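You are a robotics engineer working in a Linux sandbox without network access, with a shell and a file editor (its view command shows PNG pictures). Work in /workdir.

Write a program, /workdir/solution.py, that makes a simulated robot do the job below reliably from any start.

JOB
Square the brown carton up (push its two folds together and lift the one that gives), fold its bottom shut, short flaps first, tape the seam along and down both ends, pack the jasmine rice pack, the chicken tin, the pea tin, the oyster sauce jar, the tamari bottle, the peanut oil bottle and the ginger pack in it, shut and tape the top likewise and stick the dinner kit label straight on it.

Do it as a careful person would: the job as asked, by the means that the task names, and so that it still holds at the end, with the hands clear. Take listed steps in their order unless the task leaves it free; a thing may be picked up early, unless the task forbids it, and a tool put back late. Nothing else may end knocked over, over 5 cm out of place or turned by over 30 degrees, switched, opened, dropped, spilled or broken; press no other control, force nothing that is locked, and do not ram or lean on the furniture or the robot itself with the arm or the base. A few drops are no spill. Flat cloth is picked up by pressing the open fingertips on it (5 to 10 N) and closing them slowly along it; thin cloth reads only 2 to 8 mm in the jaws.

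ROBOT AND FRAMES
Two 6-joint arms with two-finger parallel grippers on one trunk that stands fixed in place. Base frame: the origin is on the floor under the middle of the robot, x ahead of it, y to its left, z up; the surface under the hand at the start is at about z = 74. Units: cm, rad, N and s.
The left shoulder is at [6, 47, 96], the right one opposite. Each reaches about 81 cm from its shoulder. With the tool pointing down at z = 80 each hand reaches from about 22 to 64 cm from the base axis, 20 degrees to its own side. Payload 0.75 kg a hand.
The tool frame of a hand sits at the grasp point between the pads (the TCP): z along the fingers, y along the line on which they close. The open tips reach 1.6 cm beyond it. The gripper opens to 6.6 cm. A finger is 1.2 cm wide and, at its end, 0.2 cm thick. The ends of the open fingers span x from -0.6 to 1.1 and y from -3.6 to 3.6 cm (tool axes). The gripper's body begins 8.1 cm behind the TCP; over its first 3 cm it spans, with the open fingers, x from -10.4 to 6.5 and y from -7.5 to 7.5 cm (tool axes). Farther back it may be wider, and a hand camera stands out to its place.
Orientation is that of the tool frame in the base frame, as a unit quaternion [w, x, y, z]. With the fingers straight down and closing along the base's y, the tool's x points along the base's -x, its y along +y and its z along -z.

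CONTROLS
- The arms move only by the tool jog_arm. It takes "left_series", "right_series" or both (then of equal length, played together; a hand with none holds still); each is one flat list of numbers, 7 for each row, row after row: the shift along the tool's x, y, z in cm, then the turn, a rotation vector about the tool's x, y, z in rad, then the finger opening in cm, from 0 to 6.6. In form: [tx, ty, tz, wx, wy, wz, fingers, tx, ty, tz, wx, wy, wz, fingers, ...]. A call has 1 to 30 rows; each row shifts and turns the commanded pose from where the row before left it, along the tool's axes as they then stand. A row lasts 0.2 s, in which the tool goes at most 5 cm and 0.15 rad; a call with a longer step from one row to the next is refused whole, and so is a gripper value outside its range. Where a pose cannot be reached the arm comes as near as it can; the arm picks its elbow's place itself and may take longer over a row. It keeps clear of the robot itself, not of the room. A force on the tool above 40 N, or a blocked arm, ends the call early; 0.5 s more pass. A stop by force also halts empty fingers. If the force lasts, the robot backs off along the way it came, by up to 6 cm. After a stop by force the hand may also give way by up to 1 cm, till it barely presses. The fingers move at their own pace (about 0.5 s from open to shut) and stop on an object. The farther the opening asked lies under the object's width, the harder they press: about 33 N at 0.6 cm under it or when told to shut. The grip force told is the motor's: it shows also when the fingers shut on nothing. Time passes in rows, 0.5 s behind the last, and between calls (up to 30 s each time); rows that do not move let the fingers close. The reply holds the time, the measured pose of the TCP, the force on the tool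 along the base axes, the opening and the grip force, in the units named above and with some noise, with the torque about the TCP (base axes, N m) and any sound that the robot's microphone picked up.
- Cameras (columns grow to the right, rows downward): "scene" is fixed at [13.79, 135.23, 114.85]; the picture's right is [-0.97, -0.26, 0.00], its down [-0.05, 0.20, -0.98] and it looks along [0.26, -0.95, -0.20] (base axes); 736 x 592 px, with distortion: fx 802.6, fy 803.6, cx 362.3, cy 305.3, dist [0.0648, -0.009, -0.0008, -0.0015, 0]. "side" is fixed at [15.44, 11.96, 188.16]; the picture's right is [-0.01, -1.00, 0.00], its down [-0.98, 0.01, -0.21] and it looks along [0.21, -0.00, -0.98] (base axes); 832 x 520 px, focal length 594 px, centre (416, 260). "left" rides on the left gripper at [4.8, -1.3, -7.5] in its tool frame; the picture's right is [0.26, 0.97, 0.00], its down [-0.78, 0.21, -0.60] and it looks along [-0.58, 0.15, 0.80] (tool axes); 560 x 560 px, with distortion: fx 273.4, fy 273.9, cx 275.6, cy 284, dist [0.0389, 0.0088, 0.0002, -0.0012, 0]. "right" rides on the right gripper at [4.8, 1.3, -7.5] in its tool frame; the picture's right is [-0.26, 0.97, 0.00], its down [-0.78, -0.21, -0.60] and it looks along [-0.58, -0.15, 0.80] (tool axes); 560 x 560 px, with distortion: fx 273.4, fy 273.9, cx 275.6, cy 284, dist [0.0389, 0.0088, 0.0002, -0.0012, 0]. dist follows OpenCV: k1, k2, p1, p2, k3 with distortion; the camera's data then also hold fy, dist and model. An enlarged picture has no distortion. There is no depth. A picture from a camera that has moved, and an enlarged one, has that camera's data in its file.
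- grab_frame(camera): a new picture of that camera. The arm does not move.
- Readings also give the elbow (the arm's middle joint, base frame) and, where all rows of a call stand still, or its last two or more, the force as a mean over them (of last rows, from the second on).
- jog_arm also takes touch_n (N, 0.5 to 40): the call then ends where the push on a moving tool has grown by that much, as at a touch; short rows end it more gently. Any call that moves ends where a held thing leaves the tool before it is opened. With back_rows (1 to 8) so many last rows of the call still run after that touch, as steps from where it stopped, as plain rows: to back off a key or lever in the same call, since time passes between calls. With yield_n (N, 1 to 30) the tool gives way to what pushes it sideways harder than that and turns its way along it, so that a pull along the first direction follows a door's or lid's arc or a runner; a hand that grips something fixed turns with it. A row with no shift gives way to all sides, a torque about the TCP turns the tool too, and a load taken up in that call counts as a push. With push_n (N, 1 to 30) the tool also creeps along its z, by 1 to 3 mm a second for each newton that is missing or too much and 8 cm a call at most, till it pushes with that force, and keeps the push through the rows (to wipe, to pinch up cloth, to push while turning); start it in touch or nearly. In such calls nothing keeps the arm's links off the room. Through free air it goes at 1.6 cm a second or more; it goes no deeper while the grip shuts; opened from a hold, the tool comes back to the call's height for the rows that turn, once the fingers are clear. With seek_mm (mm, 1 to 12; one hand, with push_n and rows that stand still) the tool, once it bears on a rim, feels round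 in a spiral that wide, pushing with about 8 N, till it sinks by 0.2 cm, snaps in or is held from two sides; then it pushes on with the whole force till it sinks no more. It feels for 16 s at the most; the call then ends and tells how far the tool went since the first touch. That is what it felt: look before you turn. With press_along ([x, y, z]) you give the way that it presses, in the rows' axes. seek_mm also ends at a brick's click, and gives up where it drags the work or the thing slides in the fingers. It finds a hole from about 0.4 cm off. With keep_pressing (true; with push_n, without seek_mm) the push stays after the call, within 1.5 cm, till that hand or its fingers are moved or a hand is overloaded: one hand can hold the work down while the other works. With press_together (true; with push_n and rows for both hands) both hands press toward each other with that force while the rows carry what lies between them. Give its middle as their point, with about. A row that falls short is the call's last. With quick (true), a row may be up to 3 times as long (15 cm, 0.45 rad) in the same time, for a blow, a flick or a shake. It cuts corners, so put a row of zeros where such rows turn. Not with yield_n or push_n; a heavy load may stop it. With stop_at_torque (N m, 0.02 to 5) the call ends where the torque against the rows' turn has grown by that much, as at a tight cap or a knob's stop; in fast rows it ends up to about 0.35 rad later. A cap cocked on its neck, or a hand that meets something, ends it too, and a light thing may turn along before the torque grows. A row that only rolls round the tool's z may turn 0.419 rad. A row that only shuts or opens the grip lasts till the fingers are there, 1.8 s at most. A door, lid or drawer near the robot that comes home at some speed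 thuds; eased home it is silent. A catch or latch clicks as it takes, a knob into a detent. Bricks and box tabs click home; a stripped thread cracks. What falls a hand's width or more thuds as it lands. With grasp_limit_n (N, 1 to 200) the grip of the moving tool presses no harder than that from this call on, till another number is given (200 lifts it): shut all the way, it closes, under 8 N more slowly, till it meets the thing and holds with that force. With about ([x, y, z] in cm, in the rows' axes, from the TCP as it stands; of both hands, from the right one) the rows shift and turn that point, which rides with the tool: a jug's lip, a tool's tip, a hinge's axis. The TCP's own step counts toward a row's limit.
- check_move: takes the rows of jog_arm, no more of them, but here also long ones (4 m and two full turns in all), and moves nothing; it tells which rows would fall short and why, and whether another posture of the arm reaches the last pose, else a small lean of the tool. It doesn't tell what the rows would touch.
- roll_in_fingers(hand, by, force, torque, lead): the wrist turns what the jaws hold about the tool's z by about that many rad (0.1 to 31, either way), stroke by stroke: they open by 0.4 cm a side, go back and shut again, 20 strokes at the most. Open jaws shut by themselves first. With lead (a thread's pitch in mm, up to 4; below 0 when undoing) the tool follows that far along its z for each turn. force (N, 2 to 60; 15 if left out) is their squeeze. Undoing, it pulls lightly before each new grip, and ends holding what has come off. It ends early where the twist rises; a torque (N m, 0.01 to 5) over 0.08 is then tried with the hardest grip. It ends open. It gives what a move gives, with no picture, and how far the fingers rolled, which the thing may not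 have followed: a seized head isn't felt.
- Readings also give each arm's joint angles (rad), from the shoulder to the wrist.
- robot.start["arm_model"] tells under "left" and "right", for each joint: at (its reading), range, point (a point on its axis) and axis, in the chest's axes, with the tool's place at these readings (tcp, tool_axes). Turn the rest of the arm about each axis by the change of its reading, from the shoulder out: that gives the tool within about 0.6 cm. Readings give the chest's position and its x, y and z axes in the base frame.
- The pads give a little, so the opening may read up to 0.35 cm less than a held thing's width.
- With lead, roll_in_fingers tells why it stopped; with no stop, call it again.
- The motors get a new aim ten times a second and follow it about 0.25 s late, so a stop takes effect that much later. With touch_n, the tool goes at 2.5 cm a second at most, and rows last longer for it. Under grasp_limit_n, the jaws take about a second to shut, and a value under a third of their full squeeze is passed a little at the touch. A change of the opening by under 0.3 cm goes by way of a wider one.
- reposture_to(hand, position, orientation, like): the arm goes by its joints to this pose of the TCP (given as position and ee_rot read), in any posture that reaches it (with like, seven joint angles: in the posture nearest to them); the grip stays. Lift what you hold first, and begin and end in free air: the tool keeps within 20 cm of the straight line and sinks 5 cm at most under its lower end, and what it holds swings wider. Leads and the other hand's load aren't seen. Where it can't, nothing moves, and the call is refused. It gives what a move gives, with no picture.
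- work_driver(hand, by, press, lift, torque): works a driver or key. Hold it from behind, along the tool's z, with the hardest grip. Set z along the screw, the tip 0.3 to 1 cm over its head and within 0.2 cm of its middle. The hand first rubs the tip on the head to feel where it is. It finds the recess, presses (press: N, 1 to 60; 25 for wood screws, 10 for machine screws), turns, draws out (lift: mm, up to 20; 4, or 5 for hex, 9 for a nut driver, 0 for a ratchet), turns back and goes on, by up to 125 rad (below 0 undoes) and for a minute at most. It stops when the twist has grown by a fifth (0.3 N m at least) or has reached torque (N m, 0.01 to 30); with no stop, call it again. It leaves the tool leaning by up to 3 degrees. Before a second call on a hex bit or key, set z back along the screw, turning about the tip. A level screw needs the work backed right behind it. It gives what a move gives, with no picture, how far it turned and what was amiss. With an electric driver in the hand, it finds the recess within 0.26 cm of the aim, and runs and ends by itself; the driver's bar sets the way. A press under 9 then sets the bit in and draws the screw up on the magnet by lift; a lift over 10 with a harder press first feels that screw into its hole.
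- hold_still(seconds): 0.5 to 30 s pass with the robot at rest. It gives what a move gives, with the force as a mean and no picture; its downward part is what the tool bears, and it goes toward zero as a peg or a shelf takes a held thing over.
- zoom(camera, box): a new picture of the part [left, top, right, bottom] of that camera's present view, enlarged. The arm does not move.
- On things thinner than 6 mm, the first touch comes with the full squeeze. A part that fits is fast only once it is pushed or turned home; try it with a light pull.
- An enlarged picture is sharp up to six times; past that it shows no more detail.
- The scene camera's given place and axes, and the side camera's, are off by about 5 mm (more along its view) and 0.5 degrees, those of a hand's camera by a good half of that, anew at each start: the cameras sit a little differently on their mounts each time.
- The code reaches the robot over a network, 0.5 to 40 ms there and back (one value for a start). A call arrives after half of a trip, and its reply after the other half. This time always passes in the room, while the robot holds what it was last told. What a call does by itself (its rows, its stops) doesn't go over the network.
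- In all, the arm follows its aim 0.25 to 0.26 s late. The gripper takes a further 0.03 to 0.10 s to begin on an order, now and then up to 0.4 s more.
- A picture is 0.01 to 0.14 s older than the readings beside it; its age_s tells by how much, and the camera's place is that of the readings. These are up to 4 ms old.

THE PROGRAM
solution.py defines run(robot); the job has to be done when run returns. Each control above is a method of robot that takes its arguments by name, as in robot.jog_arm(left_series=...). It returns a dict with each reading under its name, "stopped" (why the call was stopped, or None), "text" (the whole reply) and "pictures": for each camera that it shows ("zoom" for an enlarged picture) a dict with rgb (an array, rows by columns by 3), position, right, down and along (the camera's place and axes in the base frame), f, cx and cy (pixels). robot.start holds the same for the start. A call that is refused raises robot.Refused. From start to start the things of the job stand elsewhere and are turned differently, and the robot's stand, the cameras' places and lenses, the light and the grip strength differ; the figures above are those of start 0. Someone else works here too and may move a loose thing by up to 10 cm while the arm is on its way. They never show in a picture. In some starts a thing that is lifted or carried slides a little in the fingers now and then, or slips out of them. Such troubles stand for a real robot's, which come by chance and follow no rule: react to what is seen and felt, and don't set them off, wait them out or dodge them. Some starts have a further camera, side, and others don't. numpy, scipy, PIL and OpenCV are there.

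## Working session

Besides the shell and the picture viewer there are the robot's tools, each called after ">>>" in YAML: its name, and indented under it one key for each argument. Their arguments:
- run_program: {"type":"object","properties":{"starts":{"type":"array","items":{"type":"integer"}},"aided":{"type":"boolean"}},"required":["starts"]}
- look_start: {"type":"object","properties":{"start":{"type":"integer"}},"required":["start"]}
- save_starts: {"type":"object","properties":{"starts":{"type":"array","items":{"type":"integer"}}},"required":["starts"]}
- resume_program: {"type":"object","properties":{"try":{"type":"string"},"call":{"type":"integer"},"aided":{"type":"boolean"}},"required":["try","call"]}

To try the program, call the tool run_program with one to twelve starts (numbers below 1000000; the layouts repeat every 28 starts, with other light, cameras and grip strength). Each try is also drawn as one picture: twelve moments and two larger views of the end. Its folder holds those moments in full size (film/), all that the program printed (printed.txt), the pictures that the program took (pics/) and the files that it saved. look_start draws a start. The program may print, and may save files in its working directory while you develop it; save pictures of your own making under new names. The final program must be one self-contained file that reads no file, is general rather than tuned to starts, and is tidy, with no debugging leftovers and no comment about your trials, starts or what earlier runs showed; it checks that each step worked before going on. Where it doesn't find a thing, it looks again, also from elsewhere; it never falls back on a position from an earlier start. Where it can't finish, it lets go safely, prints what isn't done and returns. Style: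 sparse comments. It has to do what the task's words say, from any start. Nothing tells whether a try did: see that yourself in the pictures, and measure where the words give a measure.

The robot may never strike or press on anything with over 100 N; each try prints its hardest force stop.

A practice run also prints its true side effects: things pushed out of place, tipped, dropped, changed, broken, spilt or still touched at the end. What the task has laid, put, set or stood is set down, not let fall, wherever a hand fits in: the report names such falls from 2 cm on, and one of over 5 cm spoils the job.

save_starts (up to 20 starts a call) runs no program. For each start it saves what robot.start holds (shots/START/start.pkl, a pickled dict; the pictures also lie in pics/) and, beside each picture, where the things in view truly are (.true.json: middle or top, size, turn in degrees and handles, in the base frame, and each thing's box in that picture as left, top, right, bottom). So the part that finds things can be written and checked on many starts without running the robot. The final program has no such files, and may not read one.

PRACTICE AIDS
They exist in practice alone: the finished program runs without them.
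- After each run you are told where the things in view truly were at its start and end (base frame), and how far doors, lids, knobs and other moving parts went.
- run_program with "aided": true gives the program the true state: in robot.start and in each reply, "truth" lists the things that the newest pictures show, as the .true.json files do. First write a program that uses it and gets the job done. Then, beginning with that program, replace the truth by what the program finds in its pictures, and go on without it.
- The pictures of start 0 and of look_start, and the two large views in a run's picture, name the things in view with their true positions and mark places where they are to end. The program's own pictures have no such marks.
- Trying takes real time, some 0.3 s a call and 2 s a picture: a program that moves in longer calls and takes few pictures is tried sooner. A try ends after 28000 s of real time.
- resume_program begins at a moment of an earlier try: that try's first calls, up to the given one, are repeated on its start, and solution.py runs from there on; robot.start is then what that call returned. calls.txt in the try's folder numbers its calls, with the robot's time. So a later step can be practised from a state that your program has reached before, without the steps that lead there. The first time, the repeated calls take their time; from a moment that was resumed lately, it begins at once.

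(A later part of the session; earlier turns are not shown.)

```bash
cd /workdir && cat src/a_kin.py src/b_shapes.py src/c_motion.py
```

```text
"""Sets up a carton, packs a dinner kit in it, tapes it shut and labels it."""
import contextlib
import itertools

import cv2
import numpy as np
from scipy.spatial.transform import Rotation

X, Y, Z = np.eye(3)
TABLE = 74.0
OPEN = 6.6
SIDES = ('left', 'right')


class Trouble(Exception):
    """A step did not work."""


class Slip(Trouble):
    """A held thing has left the fingers."""


def require(condition, complaint):
    if not condition:
        raise Trouble(complaint)


def tries(count, complaint):
    yield from range(count)
    raise Trouble(complaint)


# ---- Geometry ----

def vec(*values):
    return np.array(values, float)


def norm(v):
    return np.linalg.norm(v, axis=-1)


def unit(v):
    v = np.asarray(v, float)
    return v / (norm(v)[..., None] + 1e-12)


def sin(degrees):
    return np.sin(np.radians(degrees))


def cos(degrees):
    return np.cos(np.radians(degrees))


def wrap(angle, period=2 * np.pi):
    return (angle + period / 2) % period - period / 2


def heading(degrees):
    return vec(cos(degrees), sin(degrees), 0)


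def bearing(v):
    return np.degrees(np.arctan2(v[1], v[0]))


def rot(v):
    return cv2.Rodrigues(np.array(v, float))[0]


def rotvec(R):
    return Rotation.from_matrix(R).as_rotvec()


def pose(p, R=np.eye(3)):
    T = np.eye(4)
    T[:3, :3], T[:3, 3] = R, p
    return T


def shift(x, y, z):
    return pose((x, y, z))


def turn(axis, degrees):
    return pose(0, rot(unit(axis) * np.radians(degrees)))


def spot(x, y, z, yaw):
    return shift(x, y, z) @ turn(Z, yaw)


def inv(T):
    return pose(-T[:3, :3].T @ T[:3, 3], T[:3, :3].T)


def apply(T, points):
    return np.asarray(points, float) @ T[:3, :3].T + T[:3, 3]


def blend(A, B, t):
    return pose(A[:3, 3] + t * (B[:3, 3] - A[:3, 3]), A[:3, :3] @ rot(t * rotvec(A[:3, :3].T @ B[:3, :3])))


def apart(A, B):
    """The distance and the angle between two poses."""
    return norm(A[:3, 3] - B[:3, 3]), np.arccos(np.clip(((A[:3, :3] * B[:3, :3]).sum() - 1) / 2, -1, 1))


def aim(z, x):
    z = unit(z)
    x = unit(x - z * np.dot(x, z))
    return np.column_stack([x, np.cross(z, x), z])


def lean(degrees, toward):
    return unit(toward) * sin(degrees) - Z * cos(degrees)


def tip(point, along, camera):
    """The tool pose with the fingertips at a point and the hand's camera on a given side."""
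    return pose(point, aim(along, camera)) @ shift(-0.25, 0, -1.6)


# ---- Kinematics ----

SHOULDER = {'left': vec(6, 47, 96), 'right': vec(6, -47, 96)}
UPPER, KINK, FORE, HAND = 30.58, 0.196, 30.0, 19.98
LOW = vec(-3.05, -1.81, 0.45, -3.05, -1.83, -3.05)
HIGH = vec(3.05, 1.22, 2.8, 3.05, 2.19, 3.05)


def chain(side, q):
    """The tool pose, and a point on each joint's axis with its direction."""
    R0 = rot(Z * q[0])
    elbow = SHOULDER[side] + R0 @ rot(Y * (q[1] + KINK))[:, 2] * UPPER
    R2 = R0 @ rot(Y * (q[1] + q[2]))
    wrist = elbow + R2[:, 2] * FORE
    R3 = R2 @ rot(Z * q[3])
    R = R3 @ rot(Y * q[4]) @ rot(Z * q[5])
    points = np.array([SHOULDER[side], SHOULDER[side], elbow, wrist, wrist, wrist])
    axes = np.array([Z, R0[:, 1], R0[:, 1], R2[:, 2], R3[:, 1], R[:, 2]])
    return pose(wrist + R[:, 2] * HAND, R), points, axes


def jacobian(side, q):
    T, points, axes = chain(side, q)
    return np.vstack([np.cross(axes, T[:3, 3] - points).T, axes.T])


def stretch(side, T):
    return norm(T[:3, 3] - T[:3, 2] * HAND - SHOULDER[side])


def postures(side, T):
    """Both wrist postures for a tool pose; none when it is out of reach."""
    w = T[:3, 3] - T[:3, 2] * HAND - SHOULDER[side]
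    d = norm(w)
    if not 12 < d < UPPER + FORE - 0.3:
        return []
    bend = np.arccos((d * d - UPPER ** 2 - FORE ** 2) / (2 * UPPER * FORE))
    q0 = np.arctan2(w[1], w[0])
    q1 = np.arccos(w[2] / d) - np.arctan2(FORE * np.sin(bend), UPPER + FORE * np.cos(bend)) - KINK
    q2 = bend + KINK
    W = (rot(Z * q0) @ rot(Y * (q1 + q2))).T @ T[:3, :3]
    q3, q4, q5 = np.arctan2(W[1, 2], W[0, 2]), np.arccos(np.clip(W[2, 2], -1, 1)), np.arctan2(W[2, 1], -W[2, 0])
    return [vec(q0, q1, q2, q3, q4, q5), vec(q0, q1, q2, wrap(q3 + np.pi), -q4, wrap(q5 + np.pi))]


def weight_torques(side, q):
    T, points, axes = chain(side, q)
    masses = ((0.8, 0.35 * points[1] + 0.65 * points[2], 2), (0.75, 0.4 * points[2] + 0.6 * points[3], 3),
              (1.0, points[3] + 9 * T[:3, 2], 6))
    torque = np.zeros(6)
    for mass, centre, n in masses:
        arm = centre - points[:n]
        torque[:n] += 0.0981 * mass * (arm[:, 0] * axes[:n, 1] - arm[:, 1] * axes[:n, 0])
    return torque


def ease(q):
    return min((q - LOW).min(), (HIGH - q).min())
# ---- Shapes ----

class Part:
    """A box between two corners in a frame, or the upright cylinder in that box."""

    def __init__(self, frame, low, high, colour=None, curved=False):
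        low, high = vec(*low), vec(*high)
        self.frame = frame @ pose((low + high) / 2)
        self.half = np.abs(high - low) / 2
        self.colour, self.curved = colour, curved

    def moved(self, T):
        return Part(T @ self.frame, -self.half, self.half, self.colour, self.curved)

    def edges(self, eye, step):
        """Points along the edges and outlines, and their directions, scaled to the half sizes."""
        def along(axis):
            count = int(round(2 * self.half[axis] / step))
            return np.outer((np.arange(count) + 0.5) / max(count, 1) * 2 - 1, np.eye(3)[axis])

        if self.curved:
            a = np.linspace(0, 360, int(max(10, 6 * self.half[0] / step)), endpoint=False)
            ring = np.column_stack([cos(a), sin(a), 0 * a])
            toward = apply(inv(self.frame), eye)
            grazing = np.degrees(np.arccos(self.half[0] / max(self.half[0], norm(toward[:2]))))
            lines = [(ring + s * Z, np.cross(Z, ring)) for s in (-1, 1)]
            lines += [(along(2) + heading(bearing(toward) + s * grazing), Z) for s in (-1, 1)]
        else:
            lines = [(along(k) + np.roll((0, s, t), k), np.eye(3)[k]) for k in range(3) for s in (-1, 1) for t in (-1, 1)]
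        return np.vstack([p for p, _ in lines]), np.vstack([np.broadcast_to(d, p.shape) for p, d in lines])

    def depths(self, eye, rays):
        """How far along each ray it meets the part."""
        o, d = apply(inv(self.frame), eye) / self.half, rays @ self.frame[:3, :3] / self.half + 1e-9
        near, far = (-np.sign(d) - o) / d, (np.sign(d) - o) / d
        if self.curved:
            a, b, c = ((u * v)[..., :2].sum(-1) for u, v in ((d, d), (d, o), (o, o)))
            square = b * b - a * (c - 1)
            root = np.sign(square) * np.sqrt(np.abs(square))
            near[:, 0], far[:, 0] = (-b - root) / a, (-b + root) / a
        near, far = near.max(1), far.min(1)
        return np.where((near < far) & (near > 0), near, np.inf)


def drum(frame, radius, bottom, top, colour):
    return Part(frame, (-radius, -radius, bottom), (radius, radius, top), colour, True)


def cast(parts, eye, rays):
    """The index of the part that each ray meets first (-1 for none), and how far along."""
    depths = np.array([np.full(len(rays), 1e6)] + [part.depths(eye, rays) for part in parts])
    return depths.argmin(0) - 1, depths.min(0)


def clearances(these, those):
    """Lower bounds of the distances from a set of parts to each of some others."""
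    least = np.full(len(those), 6.0)
    if not these or not those:
        return least
    A, a = np.array([p.frame for p in these]), np.array([p.half for p in these])
    B, b = np.array([p.frame for p in those]), np.array([p.half for p in those])
    i, j = np.nonzero(norm(A[:, None, :3, 3] - B[:, :3, 3]) - norm(a)[:, None] - norm(b) < 6)
    if not len(i):
        return least
    u, v = A[i, :3, :3].swapaxes(1, 2), B[j, :3, :3].swapaxes(1, 2)
    between = (A[i, :3, 3] - B[j, :3, 3])[:, None]
    mixed = np.cross(u[:, :, None], v[:, None]).reshape(-1, 9, 3)
    axes = unit(np.concatenate([u, v, mixed, between, between * (1, 1, 0)], 1) + 1e-6)
    gaps = np.abs((axes * between).sum(-1))
    for own, half, curved in ((u, a[i], [these[k].curved for k in i]), (v, b[j], [those[k].curved for k in j])):
        spans = np.abs(axes @ own.swapaxes(1, 2)) * half[:, None]
        gaps -= spans[..., 2] + np.where(np.array(curved)[:, None], norm(spans[..., :2]), spans[..., :2].sum(-1))
    np.minimum.at(least, j, gaps.max(1))
    return least


def clearance(these, those):
    return clearances(these, those).min(initial=6)


def hand_parts(T, gap):
    slices = ((-0.6, 1, 0.6, 1.6, 0), (-1.2, 1.5, 1.4, 0, -2), (-2, 2.1, 2.2, -2, -4), (-2.8, 2.8, 2.5, -4, -7.7))
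    fingers = [Part(T, (back, s * gap / 2, top), (front, s * (gap / 2 + thick), bottom))
               for s in (-1, 1) for back, front, thick, top, bottom in slices]
    return fingers + [Part(T, (-3.6, -7.5, -7.7), (3, 7.5, -10.6)), Part(T, (3, -3.5, -7.6), (7.5, 3.5, -12)),
                      Part(T, (-10.9, -2.5, -10.6), (3.5, 2.5, -14.6)), drum(T, 4, -23, -10.6, None)]


def arm_parts(side, q, gap):
    T, points, axes = chain(side, q)
    links = [drum(pose(points[k], aim(points[k + 1] - points[k], axes[1])), 4, start, 33, None) for k, start in ((1, 16), (2, -4))]
    return hand_parts(T, gap) + links


def block(low, high):
    return Part(np.eye(4), low, high)


FURNITURE = [block((-30, -70, 60), (18.7, 70, 84)), block((20, -120, 60), (120, 120, TABLE))]
FURNITURE += [drum(pose(SHOULDER[side]), 8, -14, 4, None) for side in SIDES]
OUTSKIRTS = [block((65, -120, TABLE), (120, 120, 110))] + [block((15, 58 * s, TABLE), (65, 120 * s, 88)) for s in (-1, 1)]
UNSEEN = block((20, -70, TABLE), (90, 70, 86))

FAR, LEFT, NEAR, RIGHT = range(4)
BOARD = 0.32


class Carton:
    """The frame lies in the middle of the walls, x along the long ones, z toward the upper flaps."""

    def __init__(self, frame, corner=90.0, upper=(0, 0, 0, 0), lower=0.0):
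        self.frame, self.corner, self.upper, self.lower = frame, corner, vec(*upper), lower

    @staticmethod
    def lying(x, y, yaw, corner=2.0):
        middle = pose((0, -8 * cos(corner), BOARD + 8 * sin(corner)), np.column_stack([Y, -Z, -X]))
        return Carton(spot(x, y, TABLE, yaw) @ middle, corner)

    def become(self, other):
        vars(self).update(vars(other))

    @property
    def top(self):
        return self.frame @ shift(0, 0, 5.6)

    @property
    def yaw(self):
        return bearing(self.frame[:3, 0])

    @property
    def bed(self):
        """The spot on the table under the lowest wall while the carton lies."""
        return spot(*self.wall(LEFT)[:2, 3], TABLE, self.yaw - 90)

    def wall(self, k):
        """The middle of a wall, x pointing out."""
        short = spot(11, 0, 0, self.corner - 90)
        long = spot(8 * cos(self.corner), 8 * sin(self.corner), 0, 90)
        return self.frame @ turn(Z, 180 * (k // 2)) @ (long if k % 2 else short) @ shift(BOARD / 2, 0, 0)

    def flap(self, k, angle, end=1):
        """The middle of a flap's crease, z along the flap when it is folded in by the angle."""
        return self.wall(k) @ turn(X, 90 - 90 * end) @ shift(0, 0, 5.6 if k % 2 else 5.25) @ turn(Y, -angle)

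    def parts(self):
        parts, t = [], BOARD / 2
        for k in range(4):
            w, h = (11, 5.6) if k % 2 else (8, 5.25)
            parts.append(Part(self.wall(k), (-t, -w, -h), (t, w, h), 'brown'))
            for frame in (self.flap(k, self.upper[k]), self.flap(k, self.lower, -1)):
                parts.append(Part(frame, (-t, 0.3 - w, 0), (t, w - 0.3, 7.97), 'brown'))
        return parts

    def outline(self):
        points = np.array([part.frame[:3, 3] for part in self.parts()])
        return points.mean(0) + 1.4 * (points - points.mean(0))


def pack_shape(length, width, height, colour):
    return lambda T: [Part(T, (-length / 2, -width / 2, 0), (length / 2, width / 2, height), colour)]


def round_shape(*bands):
    """Bands of (radius, top, colour) from the foot up."""
    bottoms = [0] + [top for _, top, _ in bands]
    return lambda T: [drum(T, radius, bottom, top, colour) for bottom, (radius, top, colour) in zip(bottoms, bands)]


def gun_shape(T):
    roll = T @ shift(4.15, 1.1, 0)
    return [drum(roll, 5.25, 0.5, 5.2, 'amber'), drum(roll, 3.6, 5.2, 5.3, 'red'),
            Part(T, (-15.35, -2.7, 1.6), (-2, -0.7, 4.2), 'red'), drum(T @ shift(14.1, -5, 0), 1.25, 0.3, 5.5, 'black')]


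def tape_shape(T):
    """The tape on the gun, from the roll to the roller."""
    roller = T @ spot(14.1, -5, 0, -12)
    return [drum(T @ shift(4.15, 1.1, 0), 5.25, 0.5, 5.3, 'tape'), drum(roller, 1.3, 0.5, 5.3, 'tape'),
            Part(roller, (-9, -1.3, 0.5), (0, 0, 5.3), 'tape')]


def label_shape(T):
    return [Part(T, (-5.7, -3.8, -0.02), (2.5, 3.8, 0.02), 'white'), Part(T, (2.5, -3.8, -0.02), (5.7, 3.8, 0.02), 'red')]


def feeder_shape(T):
    return label_shape(T @ shift(0, 0, 7.5)) + [Part(T, (-2.3, -5.9, 0), (8.6, 5.9, 7.2), 'black')]


SHAPES = {
    'jasmine rice pack': pack_shape(5.6, 4, 8.8, 'rust'),
    'chicken tin': round_shape((2.7, 5.75, 'yellow'), (2.7, 6, 'metal')),
    'pea tin': round_shape((2.7, 7.15, 'green'), (2.7, 7.4, 'metal')),
    'oyster sauce jar': round_shape((2.3, 3.8, 'blue'), (2.1, 5.1, 'sauce'), (2, 6.6, 'blue')),
    'tamari bottle': round_shape((2, 4.9, 'red'), (1.9, 6, 'sauce'), (1, 7.4, 'sauce'), (1.1, 9, 'red')),
    'peanut oil bottle': round_shape((1.8, 4.3, 'black'), (1.7, 5.3, 'amber'), (1, 6.4, 'amber'), (1.1, 8, 'black')),
    'ginger pack': pack_shape(4.4, 3, 6, 'purple'),
    'tape gun': gun_shape,
    'label feeder': feeder_shape}


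class Thing:
    """Something loose, with its frame under its foot."""

    def __init__(self, name):
        self.name, self.frame, self.lost = name, None, False
        parts = self.shape(np.eye(4))
        self.height, self.head = parts[-1].frame[2, 3] + parts[-1].half[2], 2 * parts[-1].half[:2]
        self.round, self.bite = all(part.curved for part in parts), 1.9 if len(parts) < 3 else 1.45
        self.yaws = [0] if self.round else range(0, 180, 30) if len(parts) == 1 else range(0, 360, 15)
        self.fallen_yaws = range(-110, 70 if len(parts) < 3 else 250, 20)
        self.sides = [shift(self.height / 2, 0, parts[0].half[k]) @ turn(Y, -90) @ turn(Z, 90 * k) for k in range(2 - self.round)]

    @property
    def fallen(self):
        return self.frame is not None and self.frame[2, 2] < 0.5

    def shape(self, frame):
        return SHAPES[self.name](frame)

    def parts(self):
        return [] if self.frame is None else self.shape(self.frame)
# ---- Motion ----

# How far each joint yields to the arm's weight, to its friction and to a load.
DROOP = vec(0, 2.7, 2, 5, 4, 0) / 1000
DRAG = vec(4, 16, 10, 5, 6, 5) / 1000
GIVE = vec(5, 8, 6, 40, 40, 55) / 1000
RAISE = vec(0, -1, 0, 0, 0, 0)


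class Arm:
    def __init__(self, hands, side):
        self.hands, self.side, self.sign = hands, side, 1 if side == 'left' else -1
        self.errors, self.grip = np.zeros(18), OPEN
        self.carry()
        self.read(hands.robot.start)
        self.resync()
        self.home = self.solve(tip((34, 42 * self.sign, 106), lean(15, X), -X))

    def read(self, reply):
        s = -self.sign
        self.reading = np.delete(reply[self.side + '_joint angles'], 2) * (s, 1, 1, s, 1, s)
        self.gap, self.squeeze = reply[self.side + '_finger_gap'], reply[self.side + '_grip_force']

    def carry(self, thing=None, weight=0.0):
        self.held, self.weight, self.point = thing, weight, 1.6 * Z
        self.width, self.source = (self.gap, self.goal) if thing else (0, None)
        self.hold = inv(self.goal) @ thing.frame if thing else np.eye(4)
        self.load = [part.moved(inv(self.goal)) for part in thing.parts()] if thing else []

    def check_load(self):
        if self.held and self.gap < self.width / 3:
            self.held.frame = pose((self.goal - self.source)[:3, 3] * (0.7, 0.7, 0)) @ self.source @ self.hold
            self.held.lost = True
            self.carry()
            raise Slip('something slipped out of the fingers')
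        if self.held:
            self.held.frame = self.goal @ self.hold

    def offset(self, q, errors=None):
        """How far the joints truly are from their readings."""
        errors = self.errors if errors is None else errors
        return np.radians(errors[:6] + errors[6:12] * weight_torques(self.side, q))

    def moment(self, T, force):
        centre = self.load[0].frame[:3, 3] if self.load else Z
        return np.cross(T[:3, :3] @ self.point, force) + np.cross(T[:3, :3] @ centre, self.weight * Z)

    def support(self, q):
        """What the command needs on top of a posture to bear the arm and its load, and to push with its point."""
        wrench = np.r_[self.weight * Z + self.force, self.moment(chain(self.side, q)[0], self.force)]
        return GIVE * (jacobian(self.side, q).T @ wrench) / 100 - DROOP * weight_torques(self.side, q)

    def resync(self):
        self.force, self.push = np.zeros((2, 3))
        self.sent = chain(self.side, self.reading + self.support(self.reading))[0]
        self.q = self.reading + self.offset(self.reading)
        self.drag, self.trim = np.zeros((2, 6))

    def anchor(self):
        """Names the commanded pose outright, since it is not known after a stop."""
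        robot, s = self.hands.robot, -self.sign
        self.resync()
        with contextlib.suppress(robot.Refused):
            self.read(robot.reposture_to(hand=self.side, position=self.sent[:3, 3].tolist(),
                                         orientation=np.roll(Rotation.from_matrix(self.sent[:3, :3]).as_quat(), 1).tolist(),
                                         like=np.insert(self.reading * (s, 1, 1, s, 1, s), 2, 0).tolist()))

    def renew(self):
        """Takes up pose and push again, which a stop of the other hand lets go too."""
        q, push = self.q, self.push
        self.anchor()
        self.push = push
        self.hands.send({self: [q] * 4})

    @property
    def goal(self):
        return chain(self.side, self.q)[0]

    @property
    def at(self):
        return chain(self.side, self.reading + self.offset(self.reading))[0]

    @property
    def lag(self):
        return self.at[:3, 3] - self.goal[:3, 3]

    def parts(self, q):
        T = chain(self.side, q)[0]
        return arm_parts(self.side, q, max(self.gap, self.grip)) + [part.moved(T) for part in self.load]

    def solve(self, T, like=np.zeros(6)):
        options = [q for q in postures(self.side, T) if ease(q - self.offset(q)) > 0]
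        require(options, f'the {self.side} hand cannot reach {T[:3, 3].round()}')
        return min(options, key=lambda q: np.abs(q - like).sum())

    def within_reach(self, T):
        outward = unit((apply(T, -HAND * Z) - SHOULDER[self.side]) * (1, 1, 0))
        return pose(-1.2 * max(0, stretch(self.side, T) - 59) * outward) @ T

    def room(self, way, q):
        """How near the joints come to their ends along a list of poses, begun in a posture."""
        least = ease(q - self.offset(q))
        for A, B in zip(way, way[1:]):
            count = int(max(np.array(apart(A, B)) / (4, 0.2))) + 1
            for t in np.arange(1, count + 1) / count:
                before, q = q, min(postures(self.side, blend(A, B, t)), key=lambda p: np.abs(p - q).sum(), default=None)
                if q is None or np.abs(q - before).max() > 0.8:
                    return -1
                least = min(least, ease(q - self.offset(q)))
        return least

    def entry(self, way):
        """The room along a list of poses and the posture to begin it in."""
        rated = [(self.room(way, q), q) for q in postures(self.side, way[0])]
        return max(rated, key=lambda r: min(r[0], 0.15) - np.abs(r[1] - self.q).sum() / 200, default=(-1, None))

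    def row(self, q, remaining):
        self.force = self.force + (self.push - self.force) / (remaining if self.push.any() else min(2, remaining))
        self.drag = np.clip(self.drag + (q - self.q) / 0.008, -1, 1)
        self.trim = self.trim * np.exp(-norm(q - self.q) / 0.5)
        self.q = q
        step = inv(self.sent) @ chain(self.side, q - self.offset(q) + self.support(q) + DRAG * self.drag + self.trim)[0]
        slide, spin = step[:3, 3], rotvec(step[:3, :3])
        slide, spin = slide / max(1, norm(slide) / 4.99), spin / max(1, norm(spin) / 0.149)
        self.sent = self.sent @ pose(slide, rot(spin))
        return [float(v) for v in (*slide, *spin, self.grip)]

    def move(self, *way, speed=18.0, push=0 * Z):
        self.hands.move({self: way}, speed, lambda s: push)

    def slide(self, *offset, **options):
        self.move(shift(*offset) @ self.goal, **options)

    def back(self, distance, **options):
        self.move(self.goal @ shift(0, 0, -distance), **options)

    def fingers(self, gap):
        self.grip = min(gap, OPEN)
        self.hands.follow({self: [self.q]})

    def clasp(self, width):
        self.fingers(0)
        return max(0.1, width - 0.7) < self.gap < width + 0.6

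    def correct(self, share=0.9):
        """Takes the present lag out of the moves that follow, except along a push."""
        lag = self.q - self.reading - self.offset(self.reading)
        if self.push.any():
            J, along = jacobian(self.side, self.q), unit(self.push)
            depth = np.r_[along, np.cross(self.goal[:3, :3] @ self.point, along)] @ J @ lag
            lag = lag - np.linalg.solve(J, np.r_[depth * along, 0, 0, 0])
        self.trim = np.clip(self.trim + share * lag, -0.04, 0.04)

    def track(self, corners):
        """The rows of a way by the joints; while the wrist passes through straight, no other joint moves."""
        rows = []
        for a, b in zip(corners, corners[1:]):
            if a[4] * b[4] < 0 and (a != b).sum() > 1:
                straight = a + (b - a) * a[4] / (a[4] - b[4])
                rows += self.track([a, *[straight + np.clip(q, -0.3, 0.3) * np.eye(6)[4] for q in (a, b)], b])
                continue
            way = [chain(self.side, q)[0] for q in np.linspace(a, b, 9)]
            count = max(np.abs(b - a).max() / 0.2, 8 * (np.array([apart(*pair) for pair in zip(way, way[1:])]) / (4.2, 0.13)).max())
            rows += list(np.linspace(a, b, int(count) + 2)[1:])
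        return rows

    def detours(self, end):
        middle = (self.q + end) / 2
        yield []
        for height in (0.12, 0.25, 0.45):
            yield [middle + height * RAISE]
            yield [self.q + height * RAISE, end + height * RAISE]
        for height in (0, 0.2, 0.4):
            yield [self.q + height * RAISE, self.home, end + height * RAISE]
        rng = np.random.default_rng(0)
        for _ in range(150):
            yield [q + RAISE * rng.uniform(0, 0.3) + rng.normal(0, spread, 6) * (0.5, 0.3, 0.5, 1, 1, 1)
                   for q, spread in ((self.q, 0.15), (middle, 0.6), (end, 0.15))]

    def route(self, end):
        """A track to a posture round what is in the way; the berth narrows only toward the two ends."""
        obstacles = self.hands.obstacles(self)
        first, last = (clearances(self.parts(q), obstacles) for q in (self.q, end))
        widest = np.where(np.minimum(first, last) < -1, np.minimum(first, last), 3)
        best, chosen = -1.5, None
        for vias in self.detours(end):
            if any(ease(q) < min(0.1, ease(self.q), ease(end)) for q in vias):
                continue
            track = self.track([self.q, *vias, end])
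            spare = 0
            for k, q in enumerate(track):
                berth = np.minimum(widest, np.minimum(first + 0.7 * k, last + 0.7 * (len(track) - k - 2)))
                spare = min(spare, (clearances(self.parts(q), obstacles) - berth).min())
                if spare <= best:
                    break
            else:
                best, chosen = spare, track
                if best > -0.1:
                    break
        require(chosen, f'the {self.side} hand finds no free way')
        return chosen

    def travel(self, end):
        self.push = 0 * Z
        require(any(self.hands.play({self: self.route(end)}) for _ in range(4)), f'the {self.side} hand is held up')

    def reach(self, *way):
        """Travels to the first of some poses, in a posture from which the rest can be followed."""
        room, q = self.entry(way)
        require(room > 0, f'the {self.side} hand cannot work at {way[-1][:3, 3].round()}')
        self.travel(q)

    def park(self):
        self.grip = self.grip if self.held else OPEN
        if np.abs(self.q - self.home).max() > 0.01:
            self.travel(self.home)


class Hands:
    def __init__(self, robot):
        self.robot, self.heard = robot, ''
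        self.left, self.right = self.arms = [Arm(self, side) for side in SIDES]

    def other(self, arm):
        return self.arms[arm is self.left]

    def obstacles(self, arm):
        return FURNITURE + self.other(arm).parts(self.other(arm).q)

    def note(self, reply):
        self.heard += str(reply.get('heard', ''))
        for arm in self.arms:
            arm.read(reply)
        return reply['stopped'] or next((key for key in reply if 'out of reach' in key), None)

    def wait(self, seconds):
        self.note(self.robot.hold_still(seconds=seconds))

    def send(self, tracks):
        series = {arm.side + '_series': [v for k, q in enumerate(track[:30]) for v in arm.row(q, len(track) - k)]
                  for arm, track in tracks.items()}
        return self.note(self.robot.jog_arm(**series))

    def play(self, tracks):
        """Sends joint tracks of equal length; False if the robot stopped short."""
        for first in range(0, max(map(len, tracks.values())), 30):
            stop = self.send({arm: track[first:] for arm, track in tracks.items()})
            for arm in self.arms:
                if stop and arm in tracks:
                    arm.anchor()
                elif stop:
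                    arm.renew()
                elif np.abs(arm.q - arm.reading).max() > 1.5:
                    arm.q = arm.solve(arm.goal, arm.reading)
            for arm in self.arms:
                arm.check_load()
            if stop:
                return False
        return True

    def follow(self, tracks):
        """Plays tracks, and goes on more slowly after a stop, which the joints' friction alone can cause."""
        pushes = {arm: arm.push for arm in tracks}
        for _ in tries(3, 'a hand is held up'):
            for arm in tracks:
                arm.push = pushes[arm]
            if self.play(tracks):
                return
            done = sum(norm(np.array(track) - arm.q) for arm, track in tracks.items()).argmin()
            tracks = {arm: [q for pair in zip([arm.q, *track[done:]], track[done:]) for q in np.linspace(*pair, 3)[1:]]
                      for arm, track in tracks.items()}

    def move(self, ways, speed=18.0, push=None):
        """Moves one hand or both straight through their lists of poses, leg for leg, while a push builds up or fades."""
        for arm in ways:
            arm.push = push(arm.sign) if push else 0 * Z
        legs = max(len(way) for way in ways.values())
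        ways = {arm: [arm.goal, *way] + [way[-1]] * (legs - len(way)) for arm, way in ways.items()}
        pace = vec(0.2 * speed, min(0.12, 0.02 * speed))
        clock = np.cumsum([0] + [1e-3 + max((apart(*way[k:k + 2]) / pace).max() for way in ways.values()) for k in range(legs)])
        rows = int(max(clock[-1], *[norm(arm.push - arm.force) / 4 for arm in ways])) + 1
        moments = np.interp(np.linspace(0, clock[-1], rows + 1)[1:], clock, np.arange(legs + 1)) - 1e-9
        tracks = {arm: [arm.q] for arm in ways}
        for (arm, way), s in itertools.product(ways.items(), moments):
            tracks[arm].append(arm.solve(blend(way[int(s)], way[int(s) + 1], s % 1), tracks[arm][-1]))
            require(np.abs(tracks[arm][-1] - tracks[arm][-2]).max() < 2, f'the {arm.side} wrist is at its end')
        self.follow({arm: track[1:] for arm, track in tracks.items()})

    def both(self, way, speed=18.0, push=None):
        """Moves each hand through the poses that a function gives for its side, 1 or -1."""
        self.move({arm: way(arm.sign) for arm in self.arms}, speed, push)
```

```bash
cd /workdir && cat src/d_vision.py src/e_cell.py
```

```text
# ---- Pictures ----

MOUNT = {'left': pose((4.8, -1.3, -7.5), aim(vec(-0.577, 0.153, 0.802), vec(0.257, 0.966, 0))),
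         'right': pose((4.8, 1.3, -7.5), aim(vec(-0.577, -0.153, 0.802), vec(-0.257, 0.966, 0)))}

# Ranges of hue, saturation and brightness, the last relative to the table's.
ANY = (-360, 360)
COLOURS = {'brown': ((22, 39), (0.25, 0.62), (0.25, 2.5)), 'amber': ((22, 34), (0.48, 1), (0.3, 2.5)),
           'yellow': ((36, 48), (0.45, 1), (0.3, 2.5)), 'rust': ((8, 18), (0.42, 1), (0.3, 2.5)),
           'red': ((-14, 7), (0.35, 1), (0.3, 2.5)), 'green': ((90, 150), (0.25, 1), (0.2, 2.5)),
           'blue': ((205, 232), (0.38, 1), (0.3, 2.5)), 'purple': ((260, 305), (0.25, 1), (0.25, 2.5)),
           'black': (ANY, (0, 0.35), (0.01, 0.38)), 'sauce': (ANY, (0, 0.7), (0.01, 0.42)),
           'metal': (ANY, (0, 0.22), (0.35, 9)), 'white': (ANY, (0, 0.18), (0.7, 9)),
           'tape': ((-10, 38), (0.22, 1), (0.05, 2.5))}


def nudge(six):
    return pose(six[:3], rot(np.radians(six[3:])))


def match(hsv, colour):
    """How well each pixel fits a colour, from 0 to 1."""
    (h0, h1), (s0, s1), (v0, v1) = COLOURS[colour]
    h, s, v = np.moveaxis(hsv, -1, 0)
    hue = ((h1 - h0) / 2 - np.abs(wrap(h - (h0 + h1) / 2, 360))) / 4
    light = np.minimum(np.log((v + 1e-3) / v0), np.log(v1 / (v + 1e-3))) / 0.4
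    return np.clip(1 + np.minimum(np.minimum(hue, light), np.minimum(s - s0, s1 - s) / 0.1), 0, 1)


class Picture:
    def __init__(self, data, arm, hiding=()):
        self.rgb = np.ascontiguousarray(data['rgb'])
        self.focal, self.centre = vec(data['f'], data.get('fy') or data['f']), vec(data['cx'], data['cy'])
        self.dist = np.zeros(5) if data.get('dist') is None else vec(*data['dist'])
        self.arm, self.reading, self.hiding = arm, arm.reading, list(hiding)
        self.place = self.placed(arm.errors)
        self.clear = self.beside_fingers(arm.gap)
        pixels = self.rgb[::6, ::6][self.clear[::6, ::6] > 0].astype(np.float32) + 1
        plain = pixels[pixels.min(1) / pixels.max(1) >= min(0.78, np.quantile(pixels.min(1) / pixels.max(1), 0.9))]
        order = np.argsort(plain.sum(1))
        self.white = plain[order[len(order) // 2:len(order) * 9 // 10]].mean(0)

    def placed(self, errors):
        return chain(self.arm.side, self.reading + self.arm.offset(self.reading, errors))[0] @ MOUNT[self.arm.side] @ nudge(errors[12:])

    def beside_fingers(self, gap):
        clear = np.zeros(self.rgb.shape[:2], np.uint8)
        clear[2:-2, 2:-2] = 1
        finger = [(x, gap / 2 + y, z) for xs, thick, z in (((-0.5, 1), 0.3, 1.7), ((-2.2, 2.2), 2.5, -3.9), ((-2.8, 2.8), 2.5, -7))
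                  for x in xs for y in (0, thick)]
        for s in (-1, 1):
            outline = self.project(np.array(finger) * (1, s, 1), MOUNT[self.arm.side])
            cv2.fillConvexPoly(clear, cv2.convexHull(outline.astype(np.int32)), 0)
            cv2.polylines(clear, [cv2.convexHull(outline.astype(np.int32))], True, 0, int(self.focal[0] / 12))
        return clear

    def project(self, points, place=None):
        c = apply(inv(self.place if place is None else place), points)
        depth = np.maximum(c[..., 2], 1e-3)
        x, y = np.clip(c[..., 0] / depth, -9, 9), np.clip(c[..., 1] / depth, -9, 9)
        k1, k2, p1, p2, _ = self.dist
        r = np.minimum(x * x + y * y, 2.5)
        gain = 1 + k1 * r + k2 * r * r
        bent = [x * gain + 2 * p1 * x * y + p2 * (r + 2 * x * x), y * gain + p1 * (r + 2 * y * y) + 2 * p2 * x * y]
        return np.stack(bent, -1) * self.focal + self.centre

    def rays(self, pixels):
        K = np.array([[self.focal[0], 0, self.centre[0]], [0, self.focal[1], self.centre[1]], [0, 0, 1]])
        flat = cv2.undistortPoints(np.array(pixels, float).reshape(-1, 1, 2), K, self.dist)[:, 0]
        return unit(np.column_stack([flat, np.ones(len(flat))]) @ self.place[:3, :3].T)

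    def pick(self, image, pixels):
        u, v = np.moveaxis(np.clip(np.rint(pixels).astype(int), 0, np.array(image.shape[1::-1]) - 1), -1, 0)
        return image[v, u]

    def hsv(self, colours):
        colours = np.asarray(colours, np.float32) / self.white
        return cv2.cvtColor(colours.reshape(-1, 1, 3), cv2.COLOR_RGB2HSV).reshape(colours.shape)

    def shows(self, colour):
        return match(self.hsv(cv2.blur(self.rgb, (2, 2))[::2, ::2]), colour)

    def sees(self, points, parts=()):
        """Which points lie in the picture with nothing in front of them."""
        eye = self.place[:3, 3]
        depth = cast(self.hiding + list(parts), eye, unit(points - eye))[1]
        return (self.pick(self.clear, self.project(points)) > 0) & (depth > norm(points - eye) - 0.2)


class Outline:
    """The visible edges of some parts in a picture, and how edge-like the picture is across each."""

    def __init__(self, picture, parts, reach):
        self.picture = picture
        eye = picture.place[:3, 3]
        edges = [part.edges(eye, 1.5 if part.colour == 'brown' else 0.7) for part in parts]
        self.owner = np.concatenate([np.full(len(points), k) for k, (points, _) in enumerate(edges)])
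        self.local, ahead = (np.vstack(a) for a in zip(*edges))
        points = self.points(parts)
        pixels = picture.project(points)
        along = unit(picture.project(self.points(parts, 0.01 * ahead)) - pixels)
        normal = along[:, ::-1] * (1, -1)
        behind = [cast(parts, eye, picture.rays(pixels + s * normal)) for s in (-2.5, 2.5)]
        flip = behind[0][1] > behind[1][1]
        normal[flip] *= -1
        colours = np.array([part.colour for part in parts] + [''])
        inner, outer = (colours[np.where(flip, behind[1 - k][0], behind[k][0])] for k in (0, 1))
        crease = (inner == outer) & (np.abs(behind[0][1] - behind[1][1]) < 2)
        keep = picture.sees(points + 0.15 * unit(eye - points), parts) & (inner != '') & ~crease
        self.owner, self.local, self.pixels, self.normal = self.owner[keep], self.local[keep], pixels[keep], normal[keep]
        self.steps = np.arange(-reach - 3, reach + 3.1, 0.5)
        self.peaks = self.edginess(along[keep], inner[keep], (inner != outer)[keep]) if keep.any() else np.zeros((0, len(self.steps)))

    def points(self, parts, offset=0):
        frames, halves = np.array([p.frame for p in parts])[self.owner], np.array([p.half for p in parts])[self.owner]
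        return np.einsum('nij,nj->ni', frames[:, :3, :3], (self.local + offset) * halves) + frames[:, :3, 3]

    def moved(self, parts, place=None):
        return ((self.picture.project(self.points(parts), place) - self.pixels) * self.normal).sum(1)

    def edginess(self, along, inner, distinct):
        picture = self.picture
        grid = self.pixels[:, None] + self.steps[:, None] * self.normal[:, None]
        rgb = np.mean([cv2.remap(picture.rgb, (grid + t * along[:, None]).astype(np.float32), None, cv2.INTER_LINEAR)
                       for t in (-1.5, 0, 1.5)], 0)
        rgb = cv2.GaussianBlur(rgb, (7, 1), 1.4)
        before, after = np.roll(rgb, 5, 1), np.roll(rgb, -5, 1)
        slope = (np.roll(rgb, -2, 1) - np.roll(rgb, 2, 1)) / picture.white
        strength = norm(slope - 0.6 * slope.mean(-1, keepdims=True))
        peaks = (strength > np.roll(strength, 1, 1)) & (strength >= np.roll(strength, -1, 1))
        peaks = peaks * np.tanh(strength / (0.01 + 0.04 * ((before + after) / picture.white).mean(-1))) ** 2
        for colour in set(inner):
            rows = inner == colour
            peaks[rows] *= match(picture.hsv(before[rows]), colour)
            peaks[rows] *= 1 - 0.7 * distinct[rows, None] * match(picture.hsv(after[rows]), colour)
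        peaks[:, :5] = peaks[:, -5:] = 0
        return peaks * picture.pick(picture.clear, grid)


def fit(pictures, build, guess, spread, blurs=(8, 3, 1.2), placing=None):
    """Adjusts the values that build a shape until its edges lie on those in the pictures.

    Returns the values, the share of edge points that found an edge, and how many there were.
    """
    guess, spread = vec(*guess), vec(*spread)
    scaled = np.zeros(len(guess))
    for blur, finer in zip(blurs, blurs[1:] + blurs[-1:]):
        values = guess + scaled * spread
        if placing:
            for picture in pictures:
                picture.place = placing(picture, values)
        outlines = [Outline(picture, build(values), round(2.5 * blur)) for picture in pictures]
        peaks, steps = np.vstack([o.peaks for o in outlines]), outlines[0].steps
        slopes = []
        for other in values + 0.01 * np.diag(spread):
            parts = build(other)
            slopes.append(np.concatenate([o.moved(parts, placing and placing(o.picture, other)) for o in outlines]))
        J, change = 100 * np.array(slopes).T, np.zeros(len(guess))
        for width in np.geomspace(blur, finer, 10):
            pull = peaks * np.exp(-0.5 * ((steps - (J @ change)[:, None]) / width) ** 2)
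            total = pull.sum(1)
            weighted = J.T * total / (total + 0.3) / (2 * width) ** 2
            change = np.linalg.solve(weighted @ J + np.eye(len(guess)), weighted @ (pull @ steps / (total + 1e-9)) - scaled)
        scaled += change
    return guess + scaled * spread, np.minimum(2 * total, 1).sum() / (len(total) + 5), len(total)


def likeness(pictures, parts, frames, count=150):
    """For each frame, how far the parts' colours fill their outline there and not its surroundings."""
    rng = np.random.default_rng(0)
    share = np.array([np.sort(part.half + 0.5)[1:].prod() for part in parts])
    chosen = [parts[k] for k in rng.choice(len(parts), count, p=share / share.sum())]
    cloud = np.array([apply(part.frame, rng.uniform(-1, 1, 3) * (1.2 * part.half + 0.8)) for part in chosen])
    frames = np.array(frames)
    points = (cloud @ frames[:, :3, :3].swapaxes(1, 2) + frames[:, None, :3, 3]).reshape(-1, 3)
    colours = np.array([part.colour for part in parts] + [''])
    sums = np.zeros((4, len(points)))
    for picture in pictures:
        pixels = picture.project(points)
        seen = np.flatnonzero(picture.pick(picture.clear, pixels))
        if len(seen):
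            eyes = np.einsum('fi,fij->fj', picture.place[:3, 3] - frames[:, :3, 3], frames[:, :3, :3])[seen // count]
            expected = colours[cast(parts, eyes, unit(cloud[seen % count] - eyes))[0]]
            hsv = picture.hsv(picture.pick(picture.rgb, pixels[seen]))
            fits = {colour: match(hsv, colour) for colour in set(colours) - {'', 'metal', 'white'}}
            sums[:, seen] += [sum(fits[c] * (expected == c) for c in fits), sum(expected == c for c in fits),
                              np.max(list(fits.values()), 0) * (expected == ''), expected == '']
    good, inside, stray, outside = sums.reshape(4, -1, count).sum(2)
    return good / (inside + count / 10) - (stray + count / 30) / (outside + count / 10) * 0.7


def table_grid(step):
    return np.array([(x, y, TABLE) for x in np.arange(18, 84, step) for y in np.arange(-66, 66, step)])


def colour_map(pictures, points, colours, width=1):
    """The share of pixels in any of the colours around each point, as a mean over the pictures."""
    total, count = 0, 0.2
    for picture in pictures:
        pixels = picture.project(points)
        seen = picture.pick(picture.clear, pixels)
        size = max(1, round(width * picture.focal[0] / 80))
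        image = cv2.blur(np.max([picture.shows(colour) for colour in colours], 0), (size, size))
        total, count = total + seen * picture.pick(image, pixels / 2), count + seen
    return total / count


def best_views(pictures, point, count=5):
    """The nearest pictures that show a point and what lies around it."""
    around = point + 3 * np.vstack([np.eye(3), -np.eye(3)])
    rated = [(p.sees(around).mean() ** 2 / norm(p.place[:3, 3] - point), p) for p in pictures]
    return [p for _, p in sorted(rated, key=lambda r: -r[0])[:count]]


def refine(pictures, shape, frame, blurs=(6, 2.5, 1.2)):
    """Fits a shape that lies on the table near a frame; returns its frame and how well it fits."""
    def moved(v):
        return spot(*frame[:3, 3] + v[:3], v[3]) @ pose(0, frame[:3, :3])

    values, support, _ = fit(pictures, lambda v: shape(moved(v)), np.zeros(4), (1.5, 1.5, 0.5, 15), blurs)
    return moved(values * (1, 1, 0, 1)), support


def search(pictures, shape, yaws, allowed=lambda points: True):
    """Looks for a shape all over the table; returns its best frame and how well it fits."""
    parts = shape(np.eye(4))
    main = max(parts, key=lambda part: part.half.prod())
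    size = main.half[:2].min()
    grid = table_grid(max(1, size / 4))
    colours = {part.colour for part in parts} - {'metal', 'white', 'sauce'}
    hint = np.prod([colour_map(pictures, grid + Z * main.frame[2, 3], [c], 2.5 * size) + 0.05 for c in colours], 0) * allowed(grid)
    cells = grid[np.argsort(-hint)[:min(300, 1200 // len(yaws))]]
    frames = [spot(*cell, yaw) @ pose(-main.frame[:3, 3] * (1, 1, 0)) for cell in cells for yaw in yaws]
    scores = likeness(pictures, parts, frames, 80)
    results = []
    while len(results) < 3:
        frame = frames[scores.argmax()]
        views = best_views(pictures, apply(frame, main.frame[:3, 3]))
        fitted, support = refine(views, shape, frame)
        results.append((fitted, support * likeness(views, parts, [fitted], 400)[0]))
        scores[[d < 3 and a < 0.4 for d, a in (apart(frame, other) for other in frames)]] = -9
    return max(results, key=lambda r: r[1])
# ---- Looking ----

# Likely sizes of the joints' offsets, of their give under weight and of the camera mount's errors.
ERROR_SPREAD = [1, 1, 1, 2, 2, 4] + [1e-3, 0.1, 0.2, 0.5, 0.5, 1e-3] + [0.3] * 6
OVERVIEW = (((40, 36, 120), (62, 34)), ((24, 38, 116), (34, 36)), ((30, 20, 118), (42, 14)), ((42, 22, 114), (64, 14)))
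FOUND = 0.1


def gaze(arm, eye, target, camera):
    return pose(eye, aim(target - eye, camera) @ rot(0.25 * Y)) @ pose(-MOUNT[arm.side][:3, 3])


def step_at(profile):
    """The index at which a profile rises from low to high."""
    return np.argmin(np.cumsum(profile - np.mean(np.quantile(profile, (0.03, 0.8)))))


class Cell(Hands):
    """The robot with what it knows of the table."""

    def __init__(self, robot):
        super().__init__(robot)
        *self.groceries, self.gun, self.feeder = self.things = [Thing(name) for name in SHAPES]
        self.carton, self.unseen = None, [UNSEEN]
        self.front, self.edge = 18, 66
        self.bed = self.bottom_site = self.top_site = self.gun_rest = None

    def loose(self, *without):
        return [part for thing in self.things + [self.carton] if thing and thing not in without for part in thing.parts()]

    def obstacles(self, arm):
        return super().obstacles(arm) + OUTSKIRTS + self.unseen + self.loose(arm.held)

    def picture(self, arm):
        self.wait(0.5)
        other = self.other(arm)
        data = self.robot.grab_frame(camera=arm.side)['pictures'][arm.side]
        return Picture(data, arm, arm_parts(other.side, other.q, other.gap))

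    def viewpoints(self, arm, target, distances):
        for azimuth, tilt, roll, distance in itertools.product(range(0, 360, 30), (8, 25, 40, 55), range(10, 360, 45), distances):
            T = gaze(arm, target - distance * lean(tilt, heading(azimuth)), target, heading(roll))
            for q in postures(arm.side, T)[:1]:
                if ease(q) > 0.2 and q[4] > 0.35 and abs(q[3]) < 1.4 and abs(q[5]) < 2.2 and abs(q[0]) < 1.4:
                    yield q

    def look(self, arm, points, distances=(28, 36, 44), unlike=(), screen=(), facing=Z):
        """Takes a picture from where the points are well seen past a screen, and from a new side."""
        def merit(q):
            place = chain(arm.side, q)[0] @ MOUNT[arm.side]
            eye, (x, y, z) = place[:3, 3], apply(inv(place), points).T
            seen = (np.abs(x) < 0.9 * z) & (np.abs(y + 0.4 * z) < 0.5 * z) & (cast(hiding, eye, unit(points - eye))[1] > norm(points - eye))
            novelty = min([0.6] + [norm(unit(eye - target) - unit(p.place[:3, 3] - target)) for p in unlike])
            return seen.mean() + novelty + min(0.6, unit(eye - target) @ facing) - 0.04 * np.abs(q - arm.q).sum() - 0.004 * norm(eye - target)

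        target, obstacles = points.mean(0), self.obstacles(arm)
        hiding = self.other(arm).parts(self.other(arm).q) + list(screen)
        arm.grip = arm.grip if arm.held else OPEN
        for q in sorted(self.viewpoints(arm, target, distances), key=merit, reverse=True):
            if clearance(arm.parts(q), obstacles) > 3:
                arm.travel(q)
                return self.picture(arm)
        raise Trouble(f'the {arm.side} hand gets no view of {target.round()}')

    def overview(self, arm):
        pictures = []
        for eye, (x, y) in OVERVIEW:
            eye = vec(*eye) * (1, arm.sign, 1)
            arm.travel(arm.solve(gaze(arm, eye, vec(x, y * arm.sign, TABLE), SHOULDER[arm.side] - eye)))
            pictures.append(self.picture(arm))
        arm.park()
        return pictures

    def tour(self, arm, target):
        """Pictures of a place from postures that differ as much as they can."""
        obstacles = self.obstacles(arm)
        options = np.array([q for q in self.viewpoints(arm, target, (36, 46)) if clearance(arm.parts(q), obstacles) > 3])
        require(len(options), f'the {arm.side} hand gets no view of the carton')
        chosen, pictures = [arm.q], []
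        for _ in range(7):
            chosen.append(options[np.min([norm((options - q) * (2, 1.5, 1.5, 1, 1, 0.7)) for q in chosen], 0).argmax()])
        for q in sorted(chosen[1:], key=lambda q: q[5]):
            arm.travel(q)
            pictures.append(self.picture(arm))
        arm.park()
        return pictures

    def calibrate(self):
        """Finds the flat carton, and the arms' errors from the way it looks from many postures."""
        def errors(arm, values):
            return values[:18] if arm is self.left else values[18:36]

        pictures = self.overview(self.left) + self.overview(self.right)
        bed, _ = search(pictures, lambda T: [Part(T, (-13.5, -27, 0), (13.5, 11, 1), 'brown')], range(-48, 49, 12),
                        lambda points: (np.abs(points[:, 0] - 42) < 13) & (np.abs(points[:, 1]) < 31))
        for arm in self.arms:
            pictures += self.tour(arm, apply(bed, (0, -8, 0)))
        values, support, _ = fit(pictures, lambda v: Carton.lying(*v[36:]).parts(), [0] * 36 + [*bed[:2, 3], bearing(bed[:3, 0])],
                                 2 * ERROR_SPREAD + [3, 3, 5], (48, 28, 16, 8, 4, 2, 1.2), lambda p, v: p.placed(errors(p.arm, v)))
        require(support > 0.6, 'the flat carton is not clearly seen')
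        self.carton = Carton.lying(*values[36:])
        for arm in self.arms:
            arm.q = arm.q - arm.offset(arm.q) + arm.offset(arm.q, errors(arm, values))
            arm.errors = errors(arm, values)
        for picture in pictures:
            picture.place = picture.placed(picture.arm.errors)
        return pictures

    def find_edges(self, pictures):
        xs, ys = np.arange(17, 45, 0.5), np.arange(70, 15, -0.5)
        rows = np.array([[(x, y, TABLE) for y in range(-44, 30, 2)] for x in xs])
        columns = np.array([[(x, y, TABLE) for x in range(33, 70)] for y in ys])
        self.front, self.edge = (line[step_at(np.quantile(colour_map(pictures, grid, ['white'], 0), 0.7, 1))]
                                 for line, grid in ((xs, rows), (ys, columns)))

    def locate(self, thing, pictures):
        def allowed(points):
            return (points[:, 0] > self.front) & (points[:, 1] < self.edge + 1)

        frame, quality = search(pictures, thing.shape, thing.yaws, allowed)
        for side in thing.sides if thing in self.groceries and thing.frame is not None else []:
            other, rating = search(pictures, lambda T: thing.shape(T @ side), thing.fallen_yaws, allowed)
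            if 0.85 * rating > quality:
                frame, quality = other @ side, 0.85 * rating
        if quality > FOUND:
            thing.frame, thing.lost = frame, False
        return quality > FOUND

    def find(self, thing, arms, pictures=()):
        """Looks for a thing where it last was, then all over the table."""
        pictures = list(pictures)
        places = [vec(x, y, TABLE + 3) for y in (48, 25, 0, -25, -45) for x in (62, 38)][::1 if thing in self.groceries else -1]
        for place in ([] if thing.frame is None else 2 * [thing.frame[:3, 3] + 3 * Z]) + 2 * places:
            arm = min(arms, key=lambda arm: norm(SHOULDER[arm.side] - place))
            if norm(SHOULDER[arm.side] - place) < 85:
                around = place + [9 * heading(a) for a in range(0, 360, 60)]
                pictures.append(self.look(arm, around, unlike=pictures, screen=self.carton.parts()))
                if len(pictures) > 1 and self.locate(thing, pictures):
                    return
        raise Trouble(f'the {thing.name} is not to be seen')

    def sight(self, thing, arm):
        """Checks a thing's place from where the hand is; returns how far off it was."""
        before = thing.frame
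        frame, support = refine([self.picture(arm)], thing.shape, before, (12, 5, 2))
        if support < 0.27:
            self.find(thing, [arm])
            return np.inf
        thing.frame = frame
        return np.dot(apart(before, frame), (1, 0 if thing.round and not thing.fallen else 5))

    def measure(self, arm, corner=2, flaps=6):
        """Measures the carton anew, given how far its corners and upper flaps may have turned."""
        def changed(v):
            if abs(carton.frame[2, 2]) < 0.5:
                return Carton.lying(*carton.bed[:2, 3] + v[:2], carton.yaw - 90 + v[2], carton.corner + v[3])
            return Carton(shift(*v[:2], 0) @ carton.frame @ turn(Z, v[2]), carton.corner + v[3], carton.upper + v[4:], carton.lower)

        carton, pictures, guess = self.carton, [], np.zeros(8)
        for _ in tries(3, 'the carton does not look as it should'):
            pictures.append(self.look(arm, changed(guess).outline(), (34, 42, 50), pictures))
            if len(pictures) > 1:
                shifts = [vec(x, y, a, *guess[3:]) for x in range(-12, 13, 2) for y in range(-12, 13, 2) for a in range(-30, 31, 10)]
                parts = [part.moved(inv(carton.frame)) for part in carton.parts()]
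                guess = shifts[likeness(pictures, parts, [changed(v).frame for v in shifts], 300).argmax()]
            fits = [fit(pictures, lambda v: changed(v).parts(), guess - flatter * np.eye(8)[3], [2, 2, 6, corner] + 4 * [flaps], (14, 7, 3, 1.5))
                    for flatter in np.arange(0, 3.6 * corner, 14)]
            values, support, _ = max(fits, key=lambda result: result[1])
            if support > 0.5:
                carton.become(changed(values))
                return pictures

    def flaps_down(self, pictures, flaps, others):
        """Whether some upper flaps look more like lying level than like standing at other angles."""
        def evidence(k, angle):
            _, support, count = fit(pictures, lambda v: Carton(c.frame, c.corner, np.where(np.arange(4) == k, v, c.upper), c.lower).parts(),
                                    [angle], [8], (8, 4, 2))
            return (support - 0.5) * count / len(pictures)

        def level():
            return all(evidence(k, angle) < evidence(k, 90) + (5, 11)[k % 2] for k in flaps for angle in others)

        c = self.carton
        if level():
            return True
        pictures.append(self.look(pictures[0].arm, c.outline(), (34, 42, 50), pictures))
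        return level()


def survey(cell):
    for arm in cell.arms:
        arm.park()
    pictures = cell.calibrate()
    cell.find_edges(pictures)
    for thing in cell.things:
        if not cell.locate(thing, pictures):
            cell.find(thing, cell.arms, pictures)
    cell.unseen = []
    choose_sites(cell)
```

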